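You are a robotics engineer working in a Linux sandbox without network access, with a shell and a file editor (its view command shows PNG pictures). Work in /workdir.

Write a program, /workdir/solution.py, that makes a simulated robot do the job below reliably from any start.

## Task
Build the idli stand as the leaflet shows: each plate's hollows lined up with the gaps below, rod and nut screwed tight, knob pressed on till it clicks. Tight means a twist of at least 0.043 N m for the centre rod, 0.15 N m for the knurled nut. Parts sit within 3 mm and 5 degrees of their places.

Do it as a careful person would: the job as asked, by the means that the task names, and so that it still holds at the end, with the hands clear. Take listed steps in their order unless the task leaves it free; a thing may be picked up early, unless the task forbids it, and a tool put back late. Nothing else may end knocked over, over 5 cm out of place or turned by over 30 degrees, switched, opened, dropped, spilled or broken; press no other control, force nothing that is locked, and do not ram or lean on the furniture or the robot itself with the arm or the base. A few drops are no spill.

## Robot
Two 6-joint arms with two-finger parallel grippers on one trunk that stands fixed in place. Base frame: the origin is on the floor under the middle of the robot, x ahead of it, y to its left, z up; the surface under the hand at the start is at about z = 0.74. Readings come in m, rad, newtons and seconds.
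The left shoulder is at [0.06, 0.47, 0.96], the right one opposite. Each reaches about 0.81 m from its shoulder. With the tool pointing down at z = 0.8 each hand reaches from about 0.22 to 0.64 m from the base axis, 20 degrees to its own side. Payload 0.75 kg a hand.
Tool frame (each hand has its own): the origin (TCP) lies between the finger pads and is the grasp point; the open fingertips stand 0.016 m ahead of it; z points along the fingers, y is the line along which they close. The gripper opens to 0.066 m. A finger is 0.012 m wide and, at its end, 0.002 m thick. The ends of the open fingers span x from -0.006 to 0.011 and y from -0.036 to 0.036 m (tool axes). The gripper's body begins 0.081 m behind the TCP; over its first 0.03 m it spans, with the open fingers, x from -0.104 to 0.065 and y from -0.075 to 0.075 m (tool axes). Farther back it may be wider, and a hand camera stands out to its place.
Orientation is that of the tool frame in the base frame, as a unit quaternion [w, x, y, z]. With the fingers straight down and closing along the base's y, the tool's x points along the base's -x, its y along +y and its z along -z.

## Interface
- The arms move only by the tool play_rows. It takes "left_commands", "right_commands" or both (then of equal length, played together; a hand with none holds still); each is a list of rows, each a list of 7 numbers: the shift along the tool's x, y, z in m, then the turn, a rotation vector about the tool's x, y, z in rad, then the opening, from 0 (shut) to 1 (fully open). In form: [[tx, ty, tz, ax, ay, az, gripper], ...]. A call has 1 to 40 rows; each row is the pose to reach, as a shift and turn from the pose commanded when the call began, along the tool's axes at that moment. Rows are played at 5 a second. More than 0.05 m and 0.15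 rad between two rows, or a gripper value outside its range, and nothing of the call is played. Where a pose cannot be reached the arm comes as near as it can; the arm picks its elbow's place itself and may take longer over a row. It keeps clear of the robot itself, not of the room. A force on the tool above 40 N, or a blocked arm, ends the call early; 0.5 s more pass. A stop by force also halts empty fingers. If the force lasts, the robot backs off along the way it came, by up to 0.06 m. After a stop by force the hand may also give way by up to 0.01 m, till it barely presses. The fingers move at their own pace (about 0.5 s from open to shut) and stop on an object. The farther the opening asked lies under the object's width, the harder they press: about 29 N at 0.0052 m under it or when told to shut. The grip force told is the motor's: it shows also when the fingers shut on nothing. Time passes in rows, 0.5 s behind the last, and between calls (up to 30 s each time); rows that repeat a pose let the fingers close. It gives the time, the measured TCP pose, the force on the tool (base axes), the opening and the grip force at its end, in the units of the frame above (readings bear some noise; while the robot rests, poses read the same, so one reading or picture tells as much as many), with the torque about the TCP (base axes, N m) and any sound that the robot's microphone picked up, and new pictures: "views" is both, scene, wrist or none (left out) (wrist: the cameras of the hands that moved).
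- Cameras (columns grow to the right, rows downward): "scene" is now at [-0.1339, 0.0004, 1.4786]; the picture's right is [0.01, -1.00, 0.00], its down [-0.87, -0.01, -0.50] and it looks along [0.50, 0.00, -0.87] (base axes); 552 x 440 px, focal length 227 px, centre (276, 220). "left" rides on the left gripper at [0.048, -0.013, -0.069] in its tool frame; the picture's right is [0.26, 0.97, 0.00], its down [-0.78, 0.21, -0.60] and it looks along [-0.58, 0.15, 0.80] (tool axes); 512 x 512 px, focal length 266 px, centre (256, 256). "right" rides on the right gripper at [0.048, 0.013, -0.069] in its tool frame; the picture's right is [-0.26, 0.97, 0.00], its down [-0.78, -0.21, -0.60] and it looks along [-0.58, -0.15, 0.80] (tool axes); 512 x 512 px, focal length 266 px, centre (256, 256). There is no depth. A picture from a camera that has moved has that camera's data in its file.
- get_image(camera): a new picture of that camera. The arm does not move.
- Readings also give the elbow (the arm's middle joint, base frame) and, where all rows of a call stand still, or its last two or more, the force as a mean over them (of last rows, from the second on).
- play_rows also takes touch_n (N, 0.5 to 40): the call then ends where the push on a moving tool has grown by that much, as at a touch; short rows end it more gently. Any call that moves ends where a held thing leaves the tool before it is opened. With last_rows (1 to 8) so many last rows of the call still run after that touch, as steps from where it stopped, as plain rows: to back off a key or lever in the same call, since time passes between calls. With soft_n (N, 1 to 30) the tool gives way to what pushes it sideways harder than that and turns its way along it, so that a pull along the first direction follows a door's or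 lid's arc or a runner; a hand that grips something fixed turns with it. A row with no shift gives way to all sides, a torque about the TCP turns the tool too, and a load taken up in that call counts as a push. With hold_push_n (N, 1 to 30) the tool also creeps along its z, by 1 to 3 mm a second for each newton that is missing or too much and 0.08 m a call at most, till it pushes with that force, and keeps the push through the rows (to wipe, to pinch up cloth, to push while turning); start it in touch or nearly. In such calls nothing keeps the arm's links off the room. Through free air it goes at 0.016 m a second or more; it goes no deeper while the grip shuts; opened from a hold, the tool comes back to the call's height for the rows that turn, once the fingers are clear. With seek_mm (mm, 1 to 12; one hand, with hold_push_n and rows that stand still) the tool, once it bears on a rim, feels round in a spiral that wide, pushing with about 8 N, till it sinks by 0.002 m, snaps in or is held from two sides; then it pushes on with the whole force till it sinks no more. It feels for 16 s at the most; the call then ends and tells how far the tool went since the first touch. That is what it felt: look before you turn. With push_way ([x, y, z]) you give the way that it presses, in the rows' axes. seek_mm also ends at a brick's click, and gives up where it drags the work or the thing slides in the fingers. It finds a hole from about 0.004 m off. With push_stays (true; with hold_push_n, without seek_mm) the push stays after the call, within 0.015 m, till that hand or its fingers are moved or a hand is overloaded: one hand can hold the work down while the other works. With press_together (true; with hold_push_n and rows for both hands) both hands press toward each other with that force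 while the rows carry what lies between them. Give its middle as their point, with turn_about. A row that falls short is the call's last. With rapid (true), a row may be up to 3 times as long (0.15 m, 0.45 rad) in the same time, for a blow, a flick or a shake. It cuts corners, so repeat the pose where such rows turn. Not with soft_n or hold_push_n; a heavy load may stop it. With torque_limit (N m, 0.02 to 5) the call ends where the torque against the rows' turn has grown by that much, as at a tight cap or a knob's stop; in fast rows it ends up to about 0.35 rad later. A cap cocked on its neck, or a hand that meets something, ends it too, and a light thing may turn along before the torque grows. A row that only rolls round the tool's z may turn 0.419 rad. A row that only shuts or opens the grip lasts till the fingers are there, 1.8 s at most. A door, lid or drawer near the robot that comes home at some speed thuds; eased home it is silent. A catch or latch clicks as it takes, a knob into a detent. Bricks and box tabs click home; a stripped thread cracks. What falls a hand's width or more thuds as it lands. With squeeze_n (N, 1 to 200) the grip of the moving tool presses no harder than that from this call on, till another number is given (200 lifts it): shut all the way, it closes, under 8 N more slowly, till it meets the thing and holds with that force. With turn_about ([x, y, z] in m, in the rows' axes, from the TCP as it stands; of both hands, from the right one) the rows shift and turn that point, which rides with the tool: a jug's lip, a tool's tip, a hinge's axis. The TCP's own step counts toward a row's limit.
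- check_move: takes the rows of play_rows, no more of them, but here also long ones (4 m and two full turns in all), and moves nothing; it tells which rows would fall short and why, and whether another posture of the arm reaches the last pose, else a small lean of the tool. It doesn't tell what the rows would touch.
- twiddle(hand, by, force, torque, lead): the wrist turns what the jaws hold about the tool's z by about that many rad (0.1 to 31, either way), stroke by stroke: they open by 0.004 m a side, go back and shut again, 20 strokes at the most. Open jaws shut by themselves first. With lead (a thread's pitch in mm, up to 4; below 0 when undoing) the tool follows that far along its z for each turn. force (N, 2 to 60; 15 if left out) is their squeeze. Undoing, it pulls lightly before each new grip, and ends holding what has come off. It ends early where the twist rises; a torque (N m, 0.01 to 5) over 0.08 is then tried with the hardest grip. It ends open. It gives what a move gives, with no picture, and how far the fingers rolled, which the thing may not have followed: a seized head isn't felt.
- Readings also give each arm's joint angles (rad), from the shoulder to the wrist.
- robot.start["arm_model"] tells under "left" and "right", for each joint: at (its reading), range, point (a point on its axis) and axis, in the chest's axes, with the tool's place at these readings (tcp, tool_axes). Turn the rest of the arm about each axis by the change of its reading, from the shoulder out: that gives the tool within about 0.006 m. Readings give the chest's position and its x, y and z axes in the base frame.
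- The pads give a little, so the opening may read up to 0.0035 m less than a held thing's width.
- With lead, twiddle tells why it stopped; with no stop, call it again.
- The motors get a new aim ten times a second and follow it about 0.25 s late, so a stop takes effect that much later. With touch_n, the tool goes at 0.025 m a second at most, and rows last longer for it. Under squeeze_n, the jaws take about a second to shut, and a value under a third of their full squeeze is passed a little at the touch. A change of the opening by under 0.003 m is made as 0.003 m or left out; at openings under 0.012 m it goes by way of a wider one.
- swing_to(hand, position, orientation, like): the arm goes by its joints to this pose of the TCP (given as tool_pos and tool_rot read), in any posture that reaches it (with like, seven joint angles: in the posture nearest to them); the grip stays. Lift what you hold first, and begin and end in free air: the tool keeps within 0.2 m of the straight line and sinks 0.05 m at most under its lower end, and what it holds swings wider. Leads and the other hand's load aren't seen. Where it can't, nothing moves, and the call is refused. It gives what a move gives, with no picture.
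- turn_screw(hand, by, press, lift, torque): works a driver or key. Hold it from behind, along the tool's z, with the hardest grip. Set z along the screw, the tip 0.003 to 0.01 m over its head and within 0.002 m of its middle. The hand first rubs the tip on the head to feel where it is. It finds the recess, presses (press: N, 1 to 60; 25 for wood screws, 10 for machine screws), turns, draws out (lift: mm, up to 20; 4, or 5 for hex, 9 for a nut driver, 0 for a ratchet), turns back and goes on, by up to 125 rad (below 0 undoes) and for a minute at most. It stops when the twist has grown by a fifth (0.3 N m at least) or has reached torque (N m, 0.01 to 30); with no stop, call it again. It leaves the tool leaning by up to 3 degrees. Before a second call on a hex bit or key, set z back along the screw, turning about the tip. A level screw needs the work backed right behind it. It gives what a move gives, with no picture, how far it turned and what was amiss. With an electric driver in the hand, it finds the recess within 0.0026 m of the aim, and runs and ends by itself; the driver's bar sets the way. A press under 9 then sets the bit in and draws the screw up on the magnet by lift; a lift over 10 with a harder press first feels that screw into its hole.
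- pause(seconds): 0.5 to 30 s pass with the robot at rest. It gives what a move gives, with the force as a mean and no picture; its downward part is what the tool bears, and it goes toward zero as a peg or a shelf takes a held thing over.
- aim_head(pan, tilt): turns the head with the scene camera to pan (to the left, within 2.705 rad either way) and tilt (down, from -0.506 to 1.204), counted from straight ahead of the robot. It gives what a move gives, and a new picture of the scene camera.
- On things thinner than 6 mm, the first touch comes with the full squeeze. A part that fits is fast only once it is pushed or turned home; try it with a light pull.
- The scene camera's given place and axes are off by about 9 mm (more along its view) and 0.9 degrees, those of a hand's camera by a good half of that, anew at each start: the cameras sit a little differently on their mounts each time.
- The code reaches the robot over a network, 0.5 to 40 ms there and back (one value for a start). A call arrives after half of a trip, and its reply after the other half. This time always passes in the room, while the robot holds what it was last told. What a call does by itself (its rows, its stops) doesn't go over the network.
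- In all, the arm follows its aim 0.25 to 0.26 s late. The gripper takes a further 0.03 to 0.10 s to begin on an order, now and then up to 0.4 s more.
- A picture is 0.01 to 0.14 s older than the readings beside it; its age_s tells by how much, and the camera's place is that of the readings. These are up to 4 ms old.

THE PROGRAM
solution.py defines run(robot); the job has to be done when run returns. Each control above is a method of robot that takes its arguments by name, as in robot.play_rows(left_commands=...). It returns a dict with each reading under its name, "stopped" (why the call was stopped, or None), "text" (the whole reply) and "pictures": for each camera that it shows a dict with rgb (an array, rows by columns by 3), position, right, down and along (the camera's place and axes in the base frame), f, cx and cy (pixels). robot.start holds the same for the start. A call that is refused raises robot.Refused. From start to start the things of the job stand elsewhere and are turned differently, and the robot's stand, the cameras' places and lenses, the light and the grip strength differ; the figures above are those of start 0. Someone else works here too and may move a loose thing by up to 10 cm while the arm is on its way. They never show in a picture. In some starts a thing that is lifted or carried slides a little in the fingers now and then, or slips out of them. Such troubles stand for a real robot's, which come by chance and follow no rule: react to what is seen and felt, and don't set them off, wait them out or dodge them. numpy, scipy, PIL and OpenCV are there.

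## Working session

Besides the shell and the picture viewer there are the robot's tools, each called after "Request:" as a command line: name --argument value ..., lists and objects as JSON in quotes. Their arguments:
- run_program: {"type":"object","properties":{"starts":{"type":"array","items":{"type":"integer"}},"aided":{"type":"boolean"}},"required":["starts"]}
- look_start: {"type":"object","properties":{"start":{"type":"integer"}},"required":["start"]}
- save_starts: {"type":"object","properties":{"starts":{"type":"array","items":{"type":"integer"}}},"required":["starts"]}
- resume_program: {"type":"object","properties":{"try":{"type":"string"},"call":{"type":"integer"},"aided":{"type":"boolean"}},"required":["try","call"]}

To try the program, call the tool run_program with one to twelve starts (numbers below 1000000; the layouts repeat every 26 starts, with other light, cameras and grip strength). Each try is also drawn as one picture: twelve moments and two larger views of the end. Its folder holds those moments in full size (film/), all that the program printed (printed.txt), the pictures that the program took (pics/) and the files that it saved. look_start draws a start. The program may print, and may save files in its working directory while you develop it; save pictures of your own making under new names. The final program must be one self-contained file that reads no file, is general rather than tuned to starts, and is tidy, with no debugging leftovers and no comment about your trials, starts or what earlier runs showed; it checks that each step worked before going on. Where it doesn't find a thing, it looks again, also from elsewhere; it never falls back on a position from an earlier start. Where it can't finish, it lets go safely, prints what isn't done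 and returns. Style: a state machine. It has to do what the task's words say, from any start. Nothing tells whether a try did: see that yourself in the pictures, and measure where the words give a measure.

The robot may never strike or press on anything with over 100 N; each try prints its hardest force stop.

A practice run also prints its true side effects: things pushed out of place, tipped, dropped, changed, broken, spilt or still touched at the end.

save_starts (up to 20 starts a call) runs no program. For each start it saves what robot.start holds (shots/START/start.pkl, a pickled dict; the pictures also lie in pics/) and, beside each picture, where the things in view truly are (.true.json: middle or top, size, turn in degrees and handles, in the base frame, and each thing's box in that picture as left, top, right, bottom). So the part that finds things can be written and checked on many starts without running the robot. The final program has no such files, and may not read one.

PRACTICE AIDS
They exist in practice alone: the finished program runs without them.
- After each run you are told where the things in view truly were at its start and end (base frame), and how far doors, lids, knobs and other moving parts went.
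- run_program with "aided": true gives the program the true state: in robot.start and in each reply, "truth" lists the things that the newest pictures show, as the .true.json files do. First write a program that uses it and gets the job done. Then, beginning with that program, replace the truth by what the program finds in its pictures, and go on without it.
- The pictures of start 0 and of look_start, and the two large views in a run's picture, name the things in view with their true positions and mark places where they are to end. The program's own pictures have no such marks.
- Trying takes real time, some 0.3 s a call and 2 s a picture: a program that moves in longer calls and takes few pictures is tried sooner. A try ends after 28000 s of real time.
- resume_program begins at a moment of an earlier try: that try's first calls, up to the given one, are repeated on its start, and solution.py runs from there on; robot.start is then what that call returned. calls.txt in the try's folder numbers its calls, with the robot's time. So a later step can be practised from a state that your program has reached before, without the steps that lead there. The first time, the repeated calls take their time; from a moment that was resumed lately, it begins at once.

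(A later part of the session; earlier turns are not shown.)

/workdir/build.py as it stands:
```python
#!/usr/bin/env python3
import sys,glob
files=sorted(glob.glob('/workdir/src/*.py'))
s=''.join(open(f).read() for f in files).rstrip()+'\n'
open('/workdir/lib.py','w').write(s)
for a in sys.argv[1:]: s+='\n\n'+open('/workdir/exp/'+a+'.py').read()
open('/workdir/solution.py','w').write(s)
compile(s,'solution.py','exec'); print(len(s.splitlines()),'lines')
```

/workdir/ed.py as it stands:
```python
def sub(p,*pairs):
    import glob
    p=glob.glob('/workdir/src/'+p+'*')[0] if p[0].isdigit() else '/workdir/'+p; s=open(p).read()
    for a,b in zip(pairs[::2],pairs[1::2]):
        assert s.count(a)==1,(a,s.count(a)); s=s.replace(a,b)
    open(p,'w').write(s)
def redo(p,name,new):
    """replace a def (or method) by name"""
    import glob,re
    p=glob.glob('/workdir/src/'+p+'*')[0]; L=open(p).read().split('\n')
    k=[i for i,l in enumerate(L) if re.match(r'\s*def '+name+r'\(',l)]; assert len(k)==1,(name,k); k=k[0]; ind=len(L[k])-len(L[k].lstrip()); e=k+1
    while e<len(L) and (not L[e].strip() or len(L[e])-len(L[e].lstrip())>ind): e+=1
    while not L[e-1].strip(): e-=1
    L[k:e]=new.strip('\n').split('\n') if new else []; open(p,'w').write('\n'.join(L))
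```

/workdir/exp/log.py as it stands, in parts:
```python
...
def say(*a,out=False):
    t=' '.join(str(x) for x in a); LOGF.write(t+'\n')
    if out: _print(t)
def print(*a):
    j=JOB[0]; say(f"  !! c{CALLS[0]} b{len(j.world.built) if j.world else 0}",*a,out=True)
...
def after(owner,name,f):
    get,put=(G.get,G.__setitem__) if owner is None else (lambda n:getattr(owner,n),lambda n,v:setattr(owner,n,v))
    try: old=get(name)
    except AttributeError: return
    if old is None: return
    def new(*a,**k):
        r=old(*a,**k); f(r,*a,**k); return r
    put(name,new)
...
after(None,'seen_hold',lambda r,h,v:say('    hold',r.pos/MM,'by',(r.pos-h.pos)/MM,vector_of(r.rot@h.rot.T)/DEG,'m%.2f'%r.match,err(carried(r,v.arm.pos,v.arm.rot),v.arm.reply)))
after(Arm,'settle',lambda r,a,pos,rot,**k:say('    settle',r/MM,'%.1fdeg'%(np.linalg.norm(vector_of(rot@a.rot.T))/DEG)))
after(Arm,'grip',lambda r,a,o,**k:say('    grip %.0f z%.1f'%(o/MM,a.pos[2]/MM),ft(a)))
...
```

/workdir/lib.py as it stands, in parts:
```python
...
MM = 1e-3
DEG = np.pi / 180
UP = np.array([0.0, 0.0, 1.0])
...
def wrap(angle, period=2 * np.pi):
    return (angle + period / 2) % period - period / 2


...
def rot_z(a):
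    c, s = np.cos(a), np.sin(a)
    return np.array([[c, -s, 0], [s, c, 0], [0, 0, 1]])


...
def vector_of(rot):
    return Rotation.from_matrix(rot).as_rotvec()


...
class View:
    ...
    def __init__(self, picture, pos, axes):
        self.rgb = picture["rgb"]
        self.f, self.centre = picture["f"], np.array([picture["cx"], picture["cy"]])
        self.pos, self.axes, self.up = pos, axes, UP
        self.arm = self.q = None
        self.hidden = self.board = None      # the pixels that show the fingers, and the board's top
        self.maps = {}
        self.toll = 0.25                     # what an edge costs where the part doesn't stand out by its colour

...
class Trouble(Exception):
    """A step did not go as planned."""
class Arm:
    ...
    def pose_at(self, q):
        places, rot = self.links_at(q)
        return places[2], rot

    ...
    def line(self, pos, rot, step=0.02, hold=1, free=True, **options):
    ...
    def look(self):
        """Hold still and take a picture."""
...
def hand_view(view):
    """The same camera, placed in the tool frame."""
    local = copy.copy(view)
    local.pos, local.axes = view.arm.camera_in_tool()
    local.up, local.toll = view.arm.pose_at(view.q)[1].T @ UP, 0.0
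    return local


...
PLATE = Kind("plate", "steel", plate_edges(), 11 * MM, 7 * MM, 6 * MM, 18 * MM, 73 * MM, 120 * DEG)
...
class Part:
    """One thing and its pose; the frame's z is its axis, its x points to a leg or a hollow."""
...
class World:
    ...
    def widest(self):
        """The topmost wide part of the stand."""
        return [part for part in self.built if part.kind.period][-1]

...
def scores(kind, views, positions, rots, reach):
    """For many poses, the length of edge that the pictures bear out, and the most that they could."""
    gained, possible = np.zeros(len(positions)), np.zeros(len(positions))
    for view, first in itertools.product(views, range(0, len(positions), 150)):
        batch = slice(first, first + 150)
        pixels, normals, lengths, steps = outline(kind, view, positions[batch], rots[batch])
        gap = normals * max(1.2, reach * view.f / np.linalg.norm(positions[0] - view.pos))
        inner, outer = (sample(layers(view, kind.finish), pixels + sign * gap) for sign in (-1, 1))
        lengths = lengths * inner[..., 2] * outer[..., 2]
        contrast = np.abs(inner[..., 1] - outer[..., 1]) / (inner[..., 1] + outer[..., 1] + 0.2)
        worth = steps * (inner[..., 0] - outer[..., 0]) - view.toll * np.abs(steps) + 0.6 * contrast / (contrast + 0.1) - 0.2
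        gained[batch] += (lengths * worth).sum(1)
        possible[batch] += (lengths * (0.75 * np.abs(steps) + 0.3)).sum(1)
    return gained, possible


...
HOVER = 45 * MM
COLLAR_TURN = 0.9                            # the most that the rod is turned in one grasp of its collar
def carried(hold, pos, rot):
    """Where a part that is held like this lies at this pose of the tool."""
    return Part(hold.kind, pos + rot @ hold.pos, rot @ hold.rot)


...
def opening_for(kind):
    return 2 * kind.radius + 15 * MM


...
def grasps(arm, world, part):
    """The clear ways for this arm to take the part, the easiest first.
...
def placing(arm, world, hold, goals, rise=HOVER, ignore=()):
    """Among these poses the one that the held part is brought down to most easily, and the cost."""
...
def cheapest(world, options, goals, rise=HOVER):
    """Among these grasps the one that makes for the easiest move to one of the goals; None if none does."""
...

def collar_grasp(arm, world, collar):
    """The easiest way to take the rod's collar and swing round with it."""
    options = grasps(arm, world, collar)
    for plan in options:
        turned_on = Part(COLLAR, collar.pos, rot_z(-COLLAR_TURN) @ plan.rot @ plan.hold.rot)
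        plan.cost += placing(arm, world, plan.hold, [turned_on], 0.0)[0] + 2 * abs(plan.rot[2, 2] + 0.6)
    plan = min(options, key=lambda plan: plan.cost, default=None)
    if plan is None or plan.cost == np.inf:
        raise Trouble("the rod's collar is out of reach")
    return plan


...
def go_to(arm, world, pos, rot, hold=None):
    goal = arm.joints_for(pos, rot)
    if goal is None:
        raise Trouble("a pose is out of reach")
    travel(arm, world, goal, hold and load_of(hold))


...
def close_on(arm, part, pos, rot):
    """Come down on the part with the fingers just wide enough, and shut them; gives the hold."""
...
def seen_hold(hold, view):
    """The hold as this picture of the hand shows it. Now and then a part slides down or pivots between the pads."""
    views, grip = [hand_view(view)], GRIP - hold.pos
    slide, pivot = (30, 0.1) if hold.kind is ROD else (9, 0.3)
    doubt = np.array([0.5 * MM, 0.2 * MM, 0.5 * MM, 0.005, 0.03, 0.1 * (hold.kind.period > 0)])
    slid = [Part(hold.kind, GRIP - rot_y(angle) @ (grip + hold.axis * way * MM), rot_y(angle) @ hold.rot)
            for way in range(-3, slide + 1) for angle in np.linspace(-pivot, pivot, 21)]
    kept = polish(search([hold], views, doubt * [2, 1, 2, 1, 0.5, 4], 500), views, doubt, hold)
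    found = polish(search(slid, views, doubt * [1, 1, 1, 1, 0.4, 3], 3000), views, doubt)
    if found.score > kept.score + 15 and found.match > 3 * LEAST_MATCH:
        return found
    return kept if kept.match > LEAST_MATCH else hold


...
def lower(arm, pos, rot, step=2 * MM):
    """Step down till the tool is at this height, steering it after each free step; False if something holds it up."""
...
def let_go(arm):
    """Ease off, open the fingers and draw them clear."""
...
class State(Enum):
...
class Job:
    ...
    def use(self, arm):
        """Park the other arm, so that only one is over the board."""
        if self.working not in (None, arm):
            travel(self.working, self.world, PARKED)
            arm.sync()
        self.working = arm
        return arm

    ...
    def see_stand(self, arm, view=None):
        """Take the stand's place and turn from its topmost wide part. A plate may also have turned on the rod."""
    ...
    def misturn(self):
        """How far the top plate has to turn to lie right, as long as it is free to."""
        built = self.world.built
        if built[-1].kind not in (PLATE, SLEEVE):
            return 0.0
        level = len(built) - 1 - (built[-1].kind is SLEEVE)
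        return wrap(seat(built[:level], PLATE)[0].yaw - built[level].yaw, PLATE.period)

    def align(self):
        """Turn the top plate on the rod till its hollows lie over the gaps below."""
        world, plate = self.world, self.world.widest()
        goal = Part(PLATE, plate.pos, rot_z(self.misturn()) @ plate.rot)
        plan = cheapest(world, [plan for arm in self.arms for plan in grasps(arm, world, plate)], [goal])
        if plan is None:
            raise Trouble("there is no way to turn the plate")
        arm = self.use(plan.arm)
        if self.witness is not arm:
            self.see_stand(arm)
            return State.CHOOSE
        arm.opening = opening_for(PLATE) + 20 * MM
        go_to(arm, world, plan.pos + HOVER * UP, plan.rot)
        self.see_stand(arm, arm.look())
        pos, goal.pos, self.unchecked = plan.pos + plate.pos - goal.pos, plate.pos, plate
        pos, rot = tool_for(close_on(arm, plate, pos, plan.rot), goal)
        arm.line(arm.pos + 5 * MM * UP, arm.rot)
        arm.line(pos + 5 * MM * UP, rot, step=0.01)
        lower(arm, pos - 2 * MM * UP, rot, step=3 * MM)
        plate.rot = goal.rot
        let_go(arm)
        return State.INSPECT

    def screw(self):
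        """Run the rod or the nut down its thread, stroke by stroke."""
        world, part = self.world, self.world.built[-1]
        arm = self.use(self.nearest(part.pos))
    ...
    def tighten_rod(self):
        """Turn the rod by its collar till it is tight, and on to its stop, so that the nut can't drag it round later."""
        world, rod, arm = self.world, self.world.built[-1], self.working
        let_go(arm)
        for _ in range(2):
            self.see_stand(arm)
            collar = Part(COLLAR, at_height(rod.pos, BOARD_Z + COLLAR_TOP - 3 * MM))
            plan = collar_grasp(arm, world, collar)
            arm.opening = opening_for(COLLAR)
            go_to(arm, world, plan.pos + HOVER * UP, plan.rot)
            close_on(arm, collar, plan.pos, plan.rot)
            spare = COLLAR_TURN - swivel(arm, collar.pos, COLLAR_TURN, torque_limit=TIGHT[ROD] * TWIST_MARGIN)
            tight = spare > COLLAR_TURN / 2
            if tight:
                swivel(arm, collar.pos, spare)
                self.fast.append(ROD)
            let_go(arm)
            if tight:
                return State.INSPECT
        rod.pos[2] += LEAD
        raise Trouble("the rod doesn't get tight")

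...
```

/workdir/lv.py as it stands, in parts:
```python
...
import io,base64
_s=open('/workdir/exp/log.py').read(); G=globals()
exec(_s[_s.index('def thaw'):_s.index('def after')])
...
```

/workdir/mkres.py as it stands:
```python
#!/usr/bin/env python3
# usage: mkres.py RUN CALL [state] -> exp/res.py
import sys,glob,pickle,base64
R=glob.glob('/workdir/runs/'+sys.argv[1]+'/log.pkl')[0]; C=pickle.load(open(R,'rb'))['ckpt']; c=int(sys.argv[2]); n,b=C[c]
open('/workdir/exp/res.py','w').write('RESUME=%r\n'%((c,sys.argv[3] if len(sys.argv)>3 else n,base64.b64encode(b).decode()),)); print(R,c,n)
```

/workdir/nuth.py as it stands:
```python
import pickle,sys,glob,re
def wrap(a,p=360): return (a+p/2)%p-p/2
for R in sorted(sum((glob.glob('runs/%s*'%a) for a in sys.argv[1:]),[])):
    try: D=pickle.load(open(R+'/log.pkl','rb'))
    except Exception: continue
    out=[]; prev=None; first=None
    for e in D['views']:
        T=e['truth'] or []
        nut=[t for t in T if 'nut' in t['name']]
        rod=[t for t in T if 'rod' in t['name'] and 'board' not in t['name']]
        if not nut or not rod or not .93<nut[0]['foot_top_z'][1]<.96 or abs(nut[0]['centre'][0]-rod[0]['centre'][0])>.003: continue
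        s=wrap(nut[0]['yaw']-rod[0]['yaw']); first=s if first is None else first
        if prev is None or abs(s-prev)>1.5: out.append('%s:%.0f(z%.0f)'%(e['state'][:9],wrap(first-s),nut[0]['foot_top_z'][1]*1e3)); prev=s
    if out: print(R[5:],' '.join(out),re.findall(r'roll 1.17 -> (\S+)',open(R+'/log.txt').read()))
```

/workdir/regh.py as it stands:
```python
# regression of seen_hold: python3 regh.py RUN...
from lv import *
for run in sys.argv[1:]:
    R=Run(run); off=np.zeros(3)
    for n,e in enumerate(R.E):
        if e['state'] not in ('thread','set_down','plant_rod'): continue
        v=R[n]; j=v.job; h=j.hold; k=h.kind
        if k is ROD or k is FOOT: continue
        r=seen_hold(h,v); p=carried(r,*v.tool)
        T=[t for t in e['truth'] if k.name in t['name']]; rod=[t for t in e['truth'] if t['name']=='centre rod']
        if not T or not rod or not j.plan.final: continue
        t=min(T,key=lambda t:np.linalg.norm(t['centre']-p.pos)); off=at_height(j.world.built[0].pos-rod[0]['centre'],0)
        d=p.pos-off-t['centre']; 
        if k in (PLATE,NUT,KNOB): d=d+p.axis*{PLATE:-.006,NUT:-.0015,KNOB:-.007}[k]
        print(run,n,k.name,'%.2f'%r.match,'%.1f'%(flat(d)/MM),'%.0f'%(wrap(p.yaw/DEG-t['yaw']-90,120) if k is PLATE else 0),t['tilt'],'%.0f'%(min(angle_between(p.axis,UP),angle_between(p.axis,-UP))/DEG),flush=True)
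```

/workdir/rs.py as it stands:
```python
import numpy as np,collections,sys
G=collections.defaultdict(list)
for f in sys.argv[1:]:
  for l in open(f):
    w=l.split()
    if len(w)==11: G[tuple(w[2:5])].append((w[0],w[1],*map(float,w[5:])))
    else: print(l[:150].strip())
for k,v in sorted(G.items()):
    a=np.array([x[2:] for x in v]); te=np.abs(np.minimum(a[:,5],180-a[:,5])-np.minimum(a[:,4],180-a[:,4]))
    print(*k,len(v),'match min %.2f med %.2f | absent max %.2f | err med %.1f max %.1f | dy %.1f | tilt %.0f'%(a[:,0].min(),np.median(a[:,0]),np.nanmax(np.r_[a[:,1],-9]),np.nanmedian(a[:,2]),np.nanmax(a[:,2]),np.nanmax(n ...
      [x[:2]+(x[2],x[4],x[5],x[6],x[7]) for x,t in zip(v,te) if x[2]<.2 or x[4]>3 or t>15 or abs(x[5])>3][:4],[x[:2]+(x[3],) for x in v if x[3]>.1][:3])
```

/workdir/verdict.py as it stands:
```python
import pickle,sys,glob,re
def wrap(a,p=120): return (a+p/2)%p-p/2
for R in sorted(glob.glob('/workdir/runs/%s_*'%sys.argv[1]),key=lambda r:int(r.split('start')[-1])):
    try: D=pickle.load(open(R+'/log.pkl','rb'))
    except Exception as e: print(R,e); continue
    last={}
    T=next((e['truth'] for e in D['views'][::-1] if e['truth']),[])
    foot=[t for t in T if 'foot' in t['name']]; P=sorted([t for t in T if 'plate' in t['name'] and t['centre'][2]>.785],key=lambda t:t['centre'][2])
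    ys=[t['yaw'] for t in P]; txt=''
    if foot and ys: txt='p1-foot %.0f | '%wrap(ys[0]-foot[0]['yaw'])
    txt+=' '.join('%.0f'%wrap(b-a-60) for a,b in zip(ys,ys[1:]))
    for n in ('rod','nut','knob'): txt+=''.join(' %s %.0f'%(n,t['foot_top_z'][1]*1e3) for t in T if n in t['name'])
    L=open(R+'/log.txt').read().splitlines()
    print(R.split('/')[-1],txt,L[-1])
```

View /workdir/view/a.png

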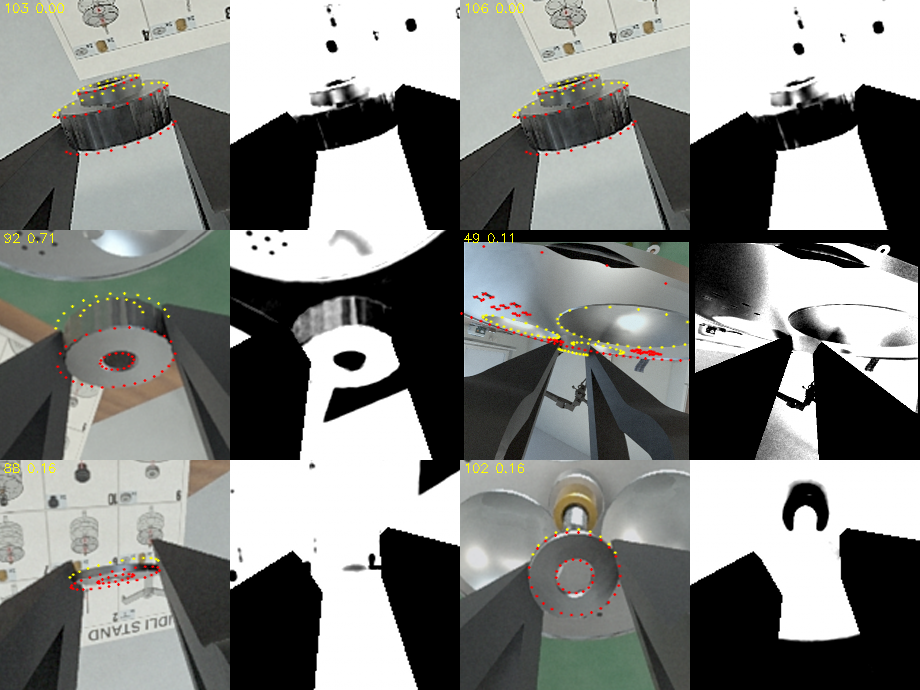

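```bash
cd /workdir && cp lib.py lib_old.py && python3 - <<'E'
from ed import *
sub('37','''        worth = steps * (inner[..., 0] - outer[..., 0]) - view.toll * np.abs(steps) + 0.6 * contrast / (contrast + 0.1) - 0.2
''','''        colour = steps * (inner[..., 0] - outer[..., 0])
        colour = np.maximum(colour, 0) if view.in_hand else colour - view.toll * np.abs(steps)
        worth = colour + 0.6 * contrast / (contrast + 0.1) - 0.2
''')
sub('30','''    local.up, local.toll = view.arm.pose_at(view.q)[1].T @ UP, 0.0
''','''    local.up, local.in_hand = view.arm.pose_at(view.q)[1].T @ UP, True
''')
sub('15','''        self.toll = 0.25 ''','''        self.in_hand = False                 # then anything may lie behind a part
        self.toll = 0.25 ''')
sub('50','doubt * [1, 1, 1, 1, 0.4, 3], 3000)','doubt * [12, 1, 12, 1, 0.4, 3], 5000)')
E
./build.py; mkdir -p old; cp regh?.txt old/
(OMP_NUM_THREADS=1 python3 regh.py 046_start3 046_start25 046_start19 046_start1 045_start16 045_start8 046_start5 046_start15 > regh1.txt 2>&1 &) ; (OMP_NUM_THREADS=1 python3 regh.py 046_start20 046_start13 045_start9 045_start7 046_start14 045_start20 046_start10 046_start17 > regh2.txt 2>&1 &); sleep 5; while pgrep -f regh.py >/dev/null; do sleep 5; done
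cat > rh.py <<'E'
import numpy as np
def rd(p): return {tuple(l.split()[:3]):list(map(float,l.split()[3:])) for f in '12' for l in open(p+'regh%s.txt'%f)}
A,B=rd('old/'),rd('')
for k in ('plate','sleeve','washer','nut','knob'):
    print(k,*['| n%d m%.2f e%.2f max%.1f tilt%.1f'%(len(a),np.median(a[:,0]),a[:,1].mean(),a[:,1].max(),np.abs(a[:,3]-a[:,4]).mean()) for D in (A,B) for a in [np.array([v for q,v in D.items() if q[2]==k])]])
for q in A:
    if abs(A[q][1]-B[q][1])>.7 or B[q][1]>2.2 or abs(B[q][2])>2: print(*q,A[q],B[q])
E
python3 rh.py
```

```text
2130 lines
plate | n81 m0.50 e0.84 max2.4 tilt0.3 | n81 m0.51 e0.84 max2.4 tilt0.3
sleeve | n82 m0.69 e0.83 max2.1 tilt7.3 | n82 m0.78 e1.11 max9.8 tilt7.3
washer | n15 m0.26 e0.87 max2.1 tilt5.5 | n15 m0.27 e0.90 max2.4 tilt5.4
nut | n18 m0.70 e1.63 max8.7 tilt1.6 | n18 m0.71 e1.22 max4.8 tilt2.2
knob | n13 m0.62 e0.81 max1.6 tilt0.7 | n13 m0.62 e0.82 max1.6 tilt0.8
046_start19 82 sleeve [0.7, 0.8, 0.0, 2.0, 1.0] [0.9, 6.9, 0.0, 2.0, 3.0]
046_start1 103 nut [0.0, 3.5, 0.0, 3.0, 0.0] [0.42, 1.3, 0.0, 3.0, 11.0]
046_start1 104 nut [0.0, 3.4, 0.0, 3.0, 0.0] [0.42, 1.0, 0.0, 3.0, 12.0]
046_start1 105 nut [0.0, 3.9, 0.0, 3.0, 1.0] [0.39, 0.7, 0.0, 3.0, 11.0]
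046_start1 106 nut [0.54, 0.7, 0.0, 3.0, 12.0] [0.37, 3.5, 0.0, 3.0, 1.0]
045_start16 69 sleeve [0.79, 1.3, 0.0, 3.0, 1.0] [0.84, 2.5, 0.0, 3.0, 2.0]
045_start16 92 nut [0.74, 8.7, 0.0, 3.0, 0.0] [0.81, 2.3, 0.0, 3.0, 5.0]
046_start15 144 nut [0.61, 0.9, 0.0, 3.0, 3.0] [0.6, 4.8, 0.0, 3.0, 1.0]
046_start13 83 sleeve [0.56, 0.8, 0.0, 0.0, 1.0] [0.81, 5.3, 0.0, 0.0, 3.0]
046_start13 88 washer [0.15, 2.1, 0.0, 7.0, 0.0] [0.16, 2.4, 0.0, 7.0, 1.0]
045_start9 52 sleeve [0.35, 1.7, 0.0, 0.0, 1.0] [0.78, 9.8, 0.0, 0.0, 9.0]
045_start7 66 plate [0.67, 2.4, -1.0, 0.0, 0.0] [0.68, 2.4, -1.0, 0.0, 0.0]
046_start14 69 sleeve [0.72, 1.1, 0.0, 2.0, 0.0] [0.85, 4.0, 0.0, 2.0, 2.0]
```

```bash
cd /workdir && python3 - <<'E'
from ed import *
sub('50','doubt * [12, 1, 12, 1, 0.4, 3], 5000)','doubt * [1, 1, 1, 1, 0.4, 3], 3000)')
E
./build.py
(OMP_NUM_THREADS=1 python3 regh.py 046_start3 046_start25 046_start19 046_start1 045_start16 045_start8 046_start5 046_start15 > regh1.txt 2>&1 &) ; (OMP_NUM_THREADS=1 python3 regh.py 046_start20 046_start13 045_start9 045_start7 046_start14 045_start20 046_start10 046_start17 > regh2.txt 2>&1 &); sleep 5; while pgrep -f regh.py >/dev/null; do sleep 5; done; python3 rh.py; grep -n "pic 1[0-9][0-9] " -B0 -A1 runs/046_start3/log.txt | grep -B1 dy13 | cut -c1-120
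```

```text
2130 lines
plate | n81 m0.50 e0.84 max2.4 tilt0.3 | n81 m0.51 e0.83 max2.4 tilt0.3
sleeve | n82 m0.69 e0.83 max2.1 tilt7.3 | n82 m0.78 e0.83 max2.1 tilt7.3
washer | n15 m0.26 e0.87 max2.1 tilt5.5 | n15 m0.27 e0.87 max2.1 tilt5.5
nut | n18 m0.70 e1.63 max8.7 tilt1.6 | n18 m0.71 e1.74 max8.5 tilt1.1
knob | n13 m0.62 e0.81 max1.6 tilt0.7 | n13 m0.62 e0.81 max1.6 tilt0.7
046_start1 103 nut [0.0, 3.5, 0.0, 3.0, 0.0] [0.34, 3.3, 0.0, 3.0, 0.0]
046_start1 104 nut [0.0, 3.4, 0.0, 3.0, 0.0] [0.35, 3.3, 0.0, 3.0, 0.0]
046_start1 105 nut [0.0, 3.9, 0.0, 3.0, 1.0] [0.36, 3.8, 0.0, 3.0, 1.0]
046_start1 106 nut [0.54, 0.7, 0.0, 3.0, 12.0] [0.37, 3.5, 0.0, 3.0, 1.0]
045_start16 92 nut [0.74, 8.7, 0.0, 3.0, 0.0] [0.75, 8.5, 0.0, 3.0, 1.0]
045_start7 66 plate [0.67, 2.4, -1.0, 0.0, 0.0] [0.68, 2.4, -1.0, 0.0, 0.0]
509:    pic 155 r
510-    hold [ 6.5  0.  13.4] by [0. 0. 0.] [0. 0. 0.] m0.00  ERR [-1.1 -2. ] dy13 tt1 z[0.964, 0.991]
```

```bash
cd /workdir && python3 - <<'E'
from ed import *
sub('37','''        colour = steps * (inner[..., 0] - outer[..., 0])
        colour = np.maximum(colour, 0) if view.in_hand else colour - view.toll * np.abs(steps)
        worth = colour + 0.6 * contrast / (contrast + 0.1) - 0.2
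''','''        worth = steps * (inner[..., 0] - outer[..., 0]) - view.toll * np.abs(steps) + 0.6 * contrast / (contrast + 0.1) - 0.2
''')
sub('30','''    local.up, local.in_hand = view.arm.pose_at(view.q)[1].T @ UP, True
''','''    local.up, local.toll = view.arm.pose_at(view.q)[1].T @ UP, 0.0
''')
sub('15','''        self.in_hand = False                 # then anything may lie behind a part
''','')
E
./build.py; grep -h -A14 "ALIGN" runs/04[56]_*/log.txt | grep -E "ALIGN|stand|grip 0|settle" | cut -c1-130 | head -70
```

```text
2127 lines
1101s call 634 ALIGN built 11
    stand plate [ 425.  -147.7  909.3] y62 m0.34  ERR [ 3.  -0.7] dy-0 tt0 z[0.891, 0.915] mis-6.2
1116s call 638 ALIGN built 11
    settle [ 1.  -1.5 -0.6] 0.4deg
    settle [-0.1 -0.1  0.5] 0.2deg
  !! c645 b11 ALIGN: the right arm was stopped: stopped in row 3 (right hand): the held thing left the tool; the commanded pose is
1216s call 684 ALIGN built 11
    stand plate [ 425.5 -148.8  909.4] y94 m0.35  ERR [3.5 0.2] dy0 tt0 z[0.891, 0.915] mis-6.2
1232s call 688 ALIGN built 11
    settle [0.7 0.4 1.5] 0.2deg
    settle [-0.6 -0.5 -0.2] 0.2deg
    grip 0 z922.7 F[1.  2.  5.3] Tz0.08 gap21.1 fg32.5
    stand plate [ 424.7 -148.9  909.4] y89 m0.32  ERR [ 2.7 -0.9] dy0 tt0 z[0.891, 0.915] mis-1.2
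456s call 243 ALIGN built 3
    stand plate [ 432.3 -137.   797.1] y34 m0.36  ERR [-2.7 -5. ] dy-1 tt0 z[0.779, 0.803] mis-4.1
472s call 247 ALIGN built 3
    settle [ 0.5 -0.2  0.6] 0.3deg
    settle [-0.3  0.5  0.9] 0.2deg
    grip 0 z809.7 F[-12.6  -6.9   4.9] Tz-0.12 gap21.3 fg27.4
    stand plate [ 431.9 -136.4  797. ] y30 m0.37  ERR [-3.1 -5.4] dy-0 tt0 z[0.779, 0.803] mis0.2
    stand plate [ 431.7 -136.3  797. ] y29 m0.20  ERR [-3.3 -5.3] dy-1 tt0 z[0.779, 0.803] mis0.2
967s call 526 ALIGN built 9
    stand plate [457.8 118.9 881.5] y35 m0.21  ERR [ 9.8 -2.1] dy-0 tt0 z[0.863, 0.887] mis5.3
981s call 530 ALIGN built 9
    stand plate [457.2 119.6 881.5] y34 m0.19  ERR [ 9.2 -1.4] dy-1 tt0 z[0.863, 0.887] mis5.3
    settle [-0.3  0.8  1.8] 0.4deg
    settle [-0.3 -0.4  0.1] 0.3deg
    grip 0 z894.0 F[-2.5  3.2  3. ] Tz-0.08 gap20.7 fg29.1
    stand plate [458.  119.3 881.4] y41 m0.22  ERR [10.  -1.7] dy-1 tt0 z[0.863, 0.887] mis-1.8
1684s call 858 ALIGN built 11
    stand plate [429.7 147.9 909.5] y44 m0.24  ERR [ 0.7 -0.1] dy-0 tt0 z[0.891, 0.915] mis12.8
1699s call 862 ALIGN built 11
  !! c864 b11 ALIGN: the stand is not where it was
1790s call 902 ALIGN built 11
    stand plate [429.7 147.8 909.7] y44 m0.23  ERR [ 0.7 -0.2] dy-0 tt0 z[0.891, 0.915] mis12.8
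1807s call 906 ALIGN built 11
  !! c908 b11 ALIGN: the stand is not where it was
1900s call 946 ALIGN built 11
    stand plate [429.7 148.  909.6] y44 m0.34  ERR [0.7 0. ] dy-0 tt0 z[0.891, 0.915] mis12.8
1915s call 950 ALIGN built 11
    stand plate [430.1 148.5 909.4] y44 m0.12  ERR [1.1 0.5] dy-0 tt0 z[0.891, 0.915] mis12.8
    settle [-0.6  0.7  1.1] 0.6deg
    settle [-0.  -0.1  0.8] 0.1deg
    grip 0 z922.5 F[-1.7  1.6  1.7] Tz0.13 gap21.0 fg27.4
    stand plate [430.  147.6 909.6] y50 m0.27  ERR [ 1.  -0.4] dy-0 tt0 z[0.891, 0.915] mis6.8
1945s call 968 ALIGN built 11
    stand plate [430.5 148.4 909.4] y49 m0.17  ERR [1.5 0.4] dy-1 tt0 z[0.891, 0.915] mis6.8
    settle [-0.4  0.4  1. ] 0.6deg
    settle [-0.  -0.4 -0.2] 0.1deg
    grip 0 z923.1 F[ 1.  -2.3  4.5] Tz0.09 gap21.1 fg26.9
    stand plate [429.4 148.  909.6] y48 m0.26  ERR [ 0.4 -0. ] dy0 tt0 z[0.891, 0.915] mis8.1
1972s call 985 ALIGN built 11
    stand plate [429.5 148.5 909.4] y48 m0.19  ERR [0.5 0.5] dy-0 tt0 z[0.891, 0.915] mis8.1
    settle [0.6 0.6 0.6] 0.3deg
    settle [-0.6  0.  -0.1] 0.3deg
    grip 0 z922.7 F[-0.7 -0.2  4.4] Tz0.10 gap20.9 fg26.8
    stand plate [430.1 148.1 909.6] y52 m0.24  ERR [1.1 0.1] dy-0 tt0 z[0.891, 0.915] mis4.2
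1999s call 1001 ALIGN built 11
    stand plate [430.2 148.7 909.6] y52 m0.15  ERR [1.2 0.7] dy-0 tt0 z[0.891, 0.915] mis4.2
    settle [0.2 0.6 1.7] 0.4deg
    settle [-0.  -0.2  0.6] 0.2deg
    grip 0 z922.9 F[-2.9  4.8  2.3] Tz-0.05 gap21.1 fg27.5
    stand plate [430.  147.8 909.7] y47 m0.26  ERR [ 1.  -0.2] dy-0 tt0 z[0.891, 0.915] mis8.9
2030s call 1022 ALIGN built 11
    stand plate [430.4 148.7 909.4] y47 m0.11  ERR [1.4 0.7] dy-0 tt0 z[0.891, 0.915] mis8.9
    settle [ 0.6  1.1 -0.1] 0.4deg
    settle [-0.4  0.4 -0.1] 0.2deg
    grip 0 z922.7 F[-0.6  2.6  2.2] Tz-0.18 gap20.6 fg27.0
    stand plate [429.2 147.3 909.5] y57 m0.25  ERR [ 0.2 -0.7] dy0 tt0 z[0.891, 0.915] mis-1.5
```

```bash
cd /workdir && python3 - <<'E'
from ed import *
redo('60','align','''    def align(self):
        """Turn the top plate on the rod till its hollows lie over the gaps below."""
        world, plate = self.world, self.world.widest()
        goal = Part(PLATE, plate.pos, rot_z(self.misturn()) @ plate.rot)
        plan = cheapest(world, [plan for arm in self.arms for plan in grasps(arm, world, plate)], [goal])
        if plan is None:
            raise Trouble("there is no way to turn the plate")
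        arm = self.use(plan.arm)
        if self.witness is not arm:
            self.see_stand(arm)
            return State.CHOOSE
        arm.opening = opening_for(PLATE) + 20 * MM
        go_to(arm, world, plan.pos + HOVER * UP, plan.rot)
        self.see_stand(arm, arm.look())
        pos, self.unchecked = plan.pos + plate.pos - goal.pos, plate
        hold = close_on(arm, plate, pos, plan.rot)
        arm.line(pos + 6 * MM * UP, plan.rot)
        seen = carried(seen_hold(hold, arm.look()), pos, plan.rot)      # the closing fingers may have spun it
        turn = rot_z(wrap(goal.yaw - seen.yaw, PLATE.period))
        pos, rot = plate.pos + turn @ (pos - plate.pos), turn @ plan.rot
        arm.line(pos + 6 * MM * UP, rot, step=0.01)
        lower(arm, pos - 2 * MM * UP, rot, step=3 * MM)
        plate.rot = goal.rot
        let_go(arm)
        return State.INSPECT
''')
sub('exp/log.py',"""'%.1fdeg'%(np.linalg.norm(vector_of(rot@a.rot.T))/DEG)))""","""'%.1fdeg push %.0f F %.0f'%(np.linalg.norm(vector_of(rot@a.rot.T))/DEG,a.push,a.strain)))
after(None,'tug',lambda r,a,k:say('    tug z%.1f push %.0f'%(a.pos[2]/MM,a.push)))""")
E
cat > exp/e1.py <<'E'
STOP=lambda j,s: s in ('pick','survey')
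E
./mkres.py 046_start3 1022 && ./build.py log res e1
```

```text
/workdir/runs/046_start3/log.pkl 1022 choose
2239 lines
```

Request:
resume_program --try "046_start3" --call 1022 --aided true

```text
start 3: the program ran to its end; ended at 2058 s after 19 calls; force stops 3, the hardest at 40 N; side effects: none; picture: runs/053_start3/film.png
truly, at the start (base frame, m): three-legged stand foot middle [0.523, -0.106, 0.766], turned -89.0 degrees; idli plate middle [0.577, 0.244, 0.764], turned -79.0 degrees; spacer sleeve middle [0.315, 0.003, 0.747], turned -153.0 degrees; idli plate middle [0.373, 0.301, 0.763], turned 113.0 degrees; spacer sleeve middle [0.342, -0.101, 0.759], turned 6.0 degrees; idli plate middle [0.568, 0.069, 0.764], turned -49.0 degrees; idli plate middle [0.63, -0.521, 0.762], turned -62.0 degrees; spacer sleeve middle [0.369, -0.339, 0.759], turned 80.0 degrees; idli plate middle [0.401, -0.546, 0.761], turned -86.0 degrees; spacer sleeve middle [0.404, -0.427, 0.759], turned -87.0 degrees; wide washer middle [0.497, -0.242, 0.763], turned -89.0 degrees; centre rod middle [0.394, 0.017, 0.845], turned -89.0 degrees; knurled nut middle [0.562, -0.211, 0.758], turned 152.0 degrees; black lifting knob middle [0.379, -0.222, 0.765], turned -126.0 degrees; green work board middle [0.496, -0.107, 0.755], turned -89.0 degrees
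truly, at the end (base frame, m): idli plate middle [0.429, 0.148, 0.819], turned -94.0 degrees; idli plate middle [0.429, 0.148, 0.847], turned 85.0 degrees; idli plate middle [0.429, 0.148, 0.791], turned -34.0 degrees; idli plate middle [0.429, 0.148, 0.875], turned 25.0 degrees; idli plate middle [0.428, 0.148, 0.903], turned -176.0 degrees; wide washer middle [0.498, -0.242, 0.763], turned -89.0 degrees; centre rod middle [0.429, 0.148, 0.865], turned -82.0 degrees; knurled nut middle [0.562, -0.211, 0.758], turned 152.0 degrees; black lifting knob middle [0.379, -0.222, 0.765], turned -126.0 degrees; green work board middle [0.496, -0.107, 0.755], turned -89.0 degrees; idli stand leaflet middle [0.839, 0.174, 0.873], turned -93.0 degrees
  !! c1038 b11 ALIGN: a straight move is out of reach
END built 11 calls 1041 pics 2 clock 2058 cpu 5 mem 135
```

```bash
cd /workdir && cut -c1-170 runs/053_start3/log.txt; cat fo.py; python3 fo.py 053_start3 1030 1041
```

```text
2030s call 1022 CHOOSE built 11
    plan right plate [ 400.9 -546.6  767.2] y1 t10@-108 m0.42 pitch 0.91 cost 2.8 
2030s call 1022 ALIGN built 11
    pic 0 l
    stand plate [430.7 148.7 909.4] y47 m0.36  ERR [1.7 0.7] dy-0 tt0 z[0.891, 0.915] mis8.9
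    settle [ 0.8 -0.8  2.2] 0.4deg push 1 F 1
    settle [ 0.1 -0.2  0.5] 0.2deg push 1 F 9
    grip 0 z922.9 F[-1.7  2.4  2.5] Tz0.19 gap21.3 fg27.5
    pic 1 l
    hold [ 6.2  0.2 13.5] by [ 0.2  0.2 -1.5] [10.5  0.4  7.9] m0.40  ERR [0.8 0.3] dy-0 tt0 z[0.891, 0.916]
  !! c1038 b11 ALIGN: a straight move is out of reach
2052s call 1038 RECOVER built 11
    grip 37 z924.2 F[ 0.1 -0.4 -1.1] Tz0.13 gap37.2 fg0.1
2058s call 1041 SURVEY built 11
END built 11 calls 1041 pics 2 clock 2058 cpu 5 mem 135
import pickle,sys,numpy as np
np.set_printoptions(precision=2,suppress=True,linewidth=170)
D=pickle.load(open('runs/'+sys.argv[1]+'/log.pkl','rb'))
for c,n,h,st,r in D['forces']:
    if int(sys.argv[2])<=c<=int(sys.argv[3]) and h: x=r[h[0]]; print(c,h[0][0],x[:6],'F',x[6:9].round(1),'pos',(x[12:]*1e3).round(1),st or '')
1030 l [ 1.03  0.77  1.11 -0.81  1.7   2.02] F [ 5.2 -8.5 -2.2] pos [427.4 140.8 922.3] 
1031 l [ 1.02  0.76  1.11 -0.81  1.7   2.02] F [ 2.8 -5.  -2.5] pos [427.6 143.5 923.1] 
1032 l [ 1.02  0.76  1.11 -0.81  1.7   2.02] F [-0.8  0.2  1.6] pos [428.7 142.5 922.5] 
1033 l [ 1.02  0.77  1.11 -0.81  1.7   2.01] F [-5.2  8.1  0.8] pos [427.8 143.6 921.9] 
1034 l [ 1.02  0.77  1.11 -0.81  1.7   2.02] F [ 1.7 -3.8  2.8] pos [427.8 142.2 921.1] 
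1035 l [ 1.02  0.77  1.12 -0.82  1.7   2.02] F [-4.3  7.4  1.3] pos [427.7 143.1 921.3] 
1036 l [ 1.03  0.77  1.12 -0.82  1.7   2.02] F [ 0.7 -0.4  3.2] pos [426.2 142.1 922.2] 
1037 l [ 1.03  0.77  1.11 -0.82  1.71  2.01] F [ 1.6 -1.8 -6.9] pos [426.  142.1 922.3] 
1038 l [ 1.03  0.77  1.11 -0.81  1.71  2.01] F [ 0.8 -1.3 -5.9] pos [426.  142.2 922.6] 
1039 l [ 1.03  0.76  1.11 -0.81  1.71  2.01] F [-2.8  4.9 -0.8] pos [426.  141.7 923.6] 
1040 l [ 1.03  0.76  1.11 -0.81  1.71  2.01] F [ 0.9 -2.  -0.5] pos [425.8 141.6 923.5] 
1041 l [ 1.06  0.77  0.98 -0.81  1.82  1.94] F [-5.   9.3 -1.8] pos [414.7 124.7 960.6] 
```

```bash
cd /workdir && python3 - <<'E'
from ed import *
redo('45','collar_grasp','''def swinging_grasp(arms, world, part, turns):
    """The easiest way to take a part of the stand from which the arm can swing it round by each of these turns."""
    options = [plan for arm in arms for plan in grasps(arm, world, part)]
    for plan in options:
        swung = [Part(part.kind, part.pos, rot_z(turn) @ plan.rot @ plan.hold.rot) for turn in turns]
        plan.cost += max(placing(plan.arm, world, plan.hold, [goal], 0.01, [part])[0] for goal in swung)
        plan.cost += 2 * abs(plan.rot[2, 2] + 0.6)
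    plan = min(options, key=lambda plan: plan.cost, default=None)
    if plan is None or plan.cost == np.inf:
        raise Trouble("there is no way to turn the %s" % part.kind.name)
    return plan
''')
sub('60','plan = collar_grasp(arm, world, collar)','plan = swinging_grasp([arm], world, collar, [-COLLAR_TURN])',
'''        plan = cheapest(world, [plan for arm in self.arms for plan in grasps(arm, world, plate)], [goal])
        if plan is None:
            raise Trouble("there is no way to turn the plate")
''','''        plan = swinging_grasp(self.arms, world, plate, self.misturn() + np.array([-0.3, 0.3]))
''','''        arm.line(pos + 6 * MM * UP, plan.rot)
''','''        arm.line(pos + 7 * MM * UP, plan.rot)
''','''        arm.line(pos + 6 * MM * UP, rot, step=0.01)
        lower(arm, pos - 2 * MM * UP, rot, step=3 * MM)
        plate''','''        arm.line(pos + 5 * MM * UP, rot, step=0.01)
        lower(arm, pos - 2 * MM * UP, rot, step=3 * MM)
        plate''')
E
./build.py log res e1
```

```text
2238 lines
```

Request:
resume_program --try "046_start3" --call 1022 --aided true

```text
start 3: the program ran to its end; ended at 2089 s after 29 calls; force stops 0; side effects: none; picture: runs/054_start3/film.png
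truly, at the start (base frame, m): three-legged stand foot middle [0.523, -0.106, 0.766], turned -89.0 degrees; idli plate middle [0.577, 0.244, 0.764], turned -79.0 degrees; spacer sleeve middle [0.315, 0.003, 0.747], turned -153.0 degrees; idli plate middle [0.373, 0.301, 0.763], turned 113.0 degrees; spacer sleeve middle [0.342, -0.101, 0.759], turned 6.0 degrees; idli plate middle [0.568, 0.069, 0.764], turned -49.0 degrees; idli plate middle [0.63, -0.521, 0.762], turned -62.0 degrees; spacer sleeve middle [0.369, -0.339, 0.759], turned 80.0 degrees; idli plate middle [0.401, -0.546, 0.761], turned -86.0 degrees; spacer sleeve middle [0.404, -0.427, 0.759], turned -87.0 degrees; wide washer middle [0.497, -0.242, 0.763], turned -89.0 degrees; centre rod middle [0.394, 0.017, 0.845], turned -89.0 degrees; knurled nut middle [0.562, -0.211, 0.758], turned 152.0 degrees; black lifting knob middle [0.379, -0.222, 0.765], turned -126.0 degrees; green work board middle [0.496, -0.107, 0.755], turned -89.0 degrees
truly, at the end (base frame, m): idli plate middle [0.429, 0.148, 0.819], turned -94.0 degrees; idli plate middle [0.429, 0.148, 0.847], turned 86.0 degrees; idli plate middle [0.429, 0.148, 0.791], turned -34.0 degrees; spacer sleeve middle [0.676, -0.113, 0.748], turned 91.0 degrees; idli plate middle [0.429, 0.148, 0.875], turned 26.0 degrees; idli plate middle [0.429, 0.148, 0.903], turned -154.0 degrees; wide washer middle [0.498, -0.242, 0.763], turned -89.0 degrees; centre rod middle [0.429, 0.148, 0.865], turned -82.0 degrees; knurled nut middle [0.562, -0.211, 0.758], turned 152.0 degrees; black lifting knob middle [0.379, -0.222, 0.765], turned -126.0 degrees; green work board middle [0.496, -0.107, 0.755], turned -89.0 degrees; idli stand leaflet middle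 [0.839, 0.174, 0.873], turned -93.0 degrees
END built 11 calls 1051 pics 5 clock 2090 cpu 15 mem 142
```

```bash
cd /workdir && cut -c1-170 runs/054_start3/log.txt
```

```text
2030s call 1022 CHOOSE built 11
    plan right plate [ 400.9 -546.6  767.2] y1 t10@-108 m0.42 pitch 0.91 cost 2.8 
2030s call 1022 ALIGN built 11
    pic 0 l
    stand plate [429.7 147.6 909.9] y47 m0.56  ERR [ 0.7 -0.4] dy0 tt0 z[0.891, 0.915] mis8.9
    settle [-0.5 -0.4  0.6] 0.3deg push 3 F 4
    settle [ 0.1 -0.1  0.7] 0.6deg push -1 F 8
    grip 0 z923.1 F[13.6 -6.2 -0.2] Tz-0.13 gap21.3 fg26.9
    pic 1 l
    hold [ 6.8  0.  12.5] by [-1.1  0.  -0.3] [-1.7  0.2 -1.5] m0.35  ERR [ 0.2 -0.9] dy0 tt1 z[0.891, 0.918]
    lower z920.0 False [-0.3 -0.6  3.1] 926:2/2 923:2/4 923:3/3 923:5/6
    grip 37 z922.9 F[ 4.5 -1.9 -0.7] Tz-0.11 gap37.2 fg0.0
2064s call 1042 INSPECT built 11
    pic 2 l
    stand plate [429.6 147.8 909.5] y56 m0.47  ERR [ 0.6 -0.2] dy-0 tt0 z[0.891, 0.915] mis0.4
2070s call 1045 CHOOSE built 11
2070s call 1045 EXAMINE built 11
    pic 3 r
    pic 4 r
    saw sleeve [ 676.1 -112.8  747.3] y152 t90@0 m0.51  ERR [0.1 0.2] tt90 z[0.74, 0.755]
2090s call 1051 CHOOSE built 11
    plan right sleeve [ 676.1 -112.8  747.3] y152 t90@0 m0.51 pitch -0.80 cost 15.0 
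2090s call 1051 PICK built 11
END built 11 calls 1051 pics 5 clock 2090 cpu 15 mem 142
```

```bash
cd /workdir && ./mkres.py 054_start3 1051 && ./build.py log res
```

```text
/workdir/runs/054_start3/log.pkl 1051 choose
2235 lines
```

Request:
resume_program --try "054_start3" --call 1051 --aided true

```text
start 3: the program ran to its end; ended at 2577 s after 267 calls; force stops 0; side effects: none; picture: runs/055_start3/film.png
truly, at the start (base frame, m): three-legged stand foot middle [0.523, -0.106, 0.766], turned -89.0 degrees; idli plate middle [0.577, 0.244, 0.764], turned -79.0 degrees; spacer sleeve middle [0.315, 0.003, 0.747], turned -153.0 degrees; idli plate middle [0.373, 0.301, 0.763], turned 113.0 degrees; spacer sleeve middle [0.342, -0.101, 0.759], turned 6.0 degrees; idli plate middle [0.568, 0.069, 0.764], turned -49.0 degrees; idli plate middle [0.63, -0.521, 0.762], turned -62.0 degrees; spacer sleeve middle [0.369, -0.339, 0.759], turned 80.0 degrees; idli plate middle [0.401, -0.546, 0.761], turned -86.0 degrees; spacer sleeve middle [0.404, -0.427, 0.759], turned -87.0 degrees; wide washer middle [0.497, -0.242, 0.763], turned -89.0 degrees; centre rod middle [0.394, 0.017, 0.845], turned -89.0 degrees; knurled nut middle [0.562, -0.211, 0.758], turned 152.0 degrees; black lifting knob middle [0.379, -0.222, 0.765], turned -126.0 degrees; green work board middle [0.496, -0.107, 0.755], turned -89.0 degrees
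truly, at the end (base frame, m): idli plate middle [0.43, 0.148, 0.819], turned -97.0 degrees; idli plate middle [0.43, 0.148, 0.847], turned 82.0 degrees; idli plate middle [0.43, 0.148, 0.791], turned -37.0 degrees; idli plate middle [0.43, 0.148, 0.875], turned 21.0 degrees; idli plate middle [0.43, 0.148, 0.903], turned -159.0 degrees; knurled nut middle [0.43, 0.148, 0.938], turned -144.0 degrees; black lifting knob middle [0.43, 0.148, 0.96], turned -5.0 degrees
END built 15 calls 1318 pics 21 clock 2577 cpu 53 mem 147
```

```bash
cd /workdir && cut -c1-170 runs/055_start3/log.txt | head -60; python3 nuth.py 055; python3 verdict.py 055
```

```text
2090s call 1051 CHOOSE built 11
    plan right sleeve [ 676.1 -112.8  747.3] y152 t90@0 m0.51 pitch -0.80 cost 15.0 
2090s call 1051 PICK built 11
    pic 0 r
    stand plate [429.4 148.  909.3] y56 m0.54  ERR [0.4 0. ] dy-0 tt0 z[0.891, 0.915] mis0.4
    pic 1 r
    saw sleeve [ 675.6 -113.   747.4] y156 t90@0 m0.61  ERR [-0.4 -0. ] tt90 z[0.74, 0.755]
    pic 2 r
    saw sleeve [ 675.9 -112.9  747.3] y153 t90@0 m0.47  ERR [-0.1  0.1] tt90 z[0.74, 0.755]
    settle [0.1 1.  2.2] 0.2deg push 1 F 16
    settle [-1.3 -0.  -2. ] 0.4deg push 9 F 9
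    grip 0 z762.9 F[3.3 2.1 7.3] Tz-0.12 gap14.6 fg26.9
    tug z767.3 push -3
2121s call 1070 THREAD built 11
    pic 3 r
    hold [ 6.2 -0.  16.8] by [-3.6 -0.   4.5] [ -0.2 -14.6   0. ] m0.77  ERR [ 1.1 -0.7] tt159 z[0.97, 0.991]
    lower z973.5 True [-0.7 -0.7  0.1] 767:-10/-3 981:-3/-3 974:-3/-1
    lower z960.5 True [-0.4 -0.5 -3. ] 972:1/1 971:2/3 966:-0/3 962:-1/3 958:-2/-2
    lower z937.5 True [-0.4 -0.4 -1.4] 955:4/2 950:5/3 944:-1/3 941:3/5 939:4/5 938:1/3 936:1/4
    lower z939.5 True [-0.4 -0.4 -3.4]
    lower z928.5 True [ 0.2 -0.  -1.6] 932:-1/5 927:-2/5
    lower z920.5 False [0.7 1.1 6.3] 927:3/6
    grip 30 z926.7 F[ 1.9  1.2 -0.3] Tz0.16 gap30.2 fg0.0
2157s call 1093 INSPECT built 12
    pic 4 r
    stand plate [429.6 148.2 909.4] y56 m0.51  ERR [0.6 0.2] dy-0 tt0 z[0.891, 0.915] mis0.4
2166s call 1096 CHOOSE built 12
    plan right washer [ 497.3 -241.9  762.6] y0 m0.73 pitch 0.91 cost 4.7 
2166s call 1096 PICK built 12
    pic 5 r
    saw washer [ 497.2 -241.9  763. ] y0 m0.84  ERR [0.2 0.1] tt0 z[0.762, 0.764]
    pic 6 r
    saw washer [ 497.3 -242.   763.2] y-0 m0.84  ERR [0.3 0. ] tt0 z[0.762, 0.764]
    settle [-0.2  0.9  2.1] 0.3deg push 0 F 14
    settle [-0.1 -0.3 -0.8] 0.2deg push -2 F 7
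    grip 0 z775.6 F[ 8.2  8.3 -1.2] Tz-0.09 gap20.9 fg27.2
    tug z787.4 push -3
2200s call 1110 THREAD built 12
    pic 7 r
    hold [ 5.6 -0.  13. ] by [0. 0. 0.] [0. 0. 0.] m0.00  ERR [ 0.3 -0.2] tt6 z[0.979, 0.984]
    lower z976.4 True [ 0.4 -1.2 -2.4] 787:-2/-3 983:-6/-1 980:3/-1 974:-2/1
    lower z963.4 True [ 0.4  0.2 -2.1] 970:-1/2 967:0/-2 968:3/2 961:-1/2
    lower z946.4 True [ 0.3  0.2 -1.8] 958:3/5 952:-1/3 945:-2/3
    lower z957.4 True [  0.3   0.2 -12.8]
    lower z946.4 True [ 0.3  0.2 -1.8]
    lower z938.4 False [0.9 0.8 5.4] 944:2/7
    grip 36 z945.5 F[-1.8 -2.7 -0.2] Tz0.14 gap36.1 fg0.1
2229s call 1128 INSPECT built 13
    pic 8 r
    stand plate [429.4 148.4 909.3] y56 m0.48  ERR [ 0.4 -0.6] dy-0 tt0 z[0.891, 0.915] mis0.0
2232s call 1131 CHOOSE built 13
    plan right nut [ 561.9 -211.   759.1] y0 m0.78 pitch 0.91 cost 4.7 
2232s call 1131 PICK built 13
    pic 9 r
    saw nut [ 561.9 -211.4  759.4] y0 m0.98  ERR [-0.1 -0.4] tt0 z[0.752, 0.764]
    pic 10 r
    saw nut [ 561.9 -211.4  759.3] y-0 m0.72  ERR [-0.1 -0.4] tt0 z[0.752, 0.764]
    settle [ 0.8 -0.2  1.6] 0.3deg push -1 F 15
    settle [-0.1 -0.2  0.7] 0.2deg push -3 F 10
    grip 0 z770.2 F[ 4.5  4.  -1.3] Tz-0.10 gap26.6 fg27.4
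055_start3 inspect:0(z952) inspect:57(z944) ['-1.50', '-2.57', '-2.57']
055_start3 0 -1 -1 0 nut 944 knob 975 END built 15 calls 1318 pics 21 clock 2577 cpu 53 mem 147
```

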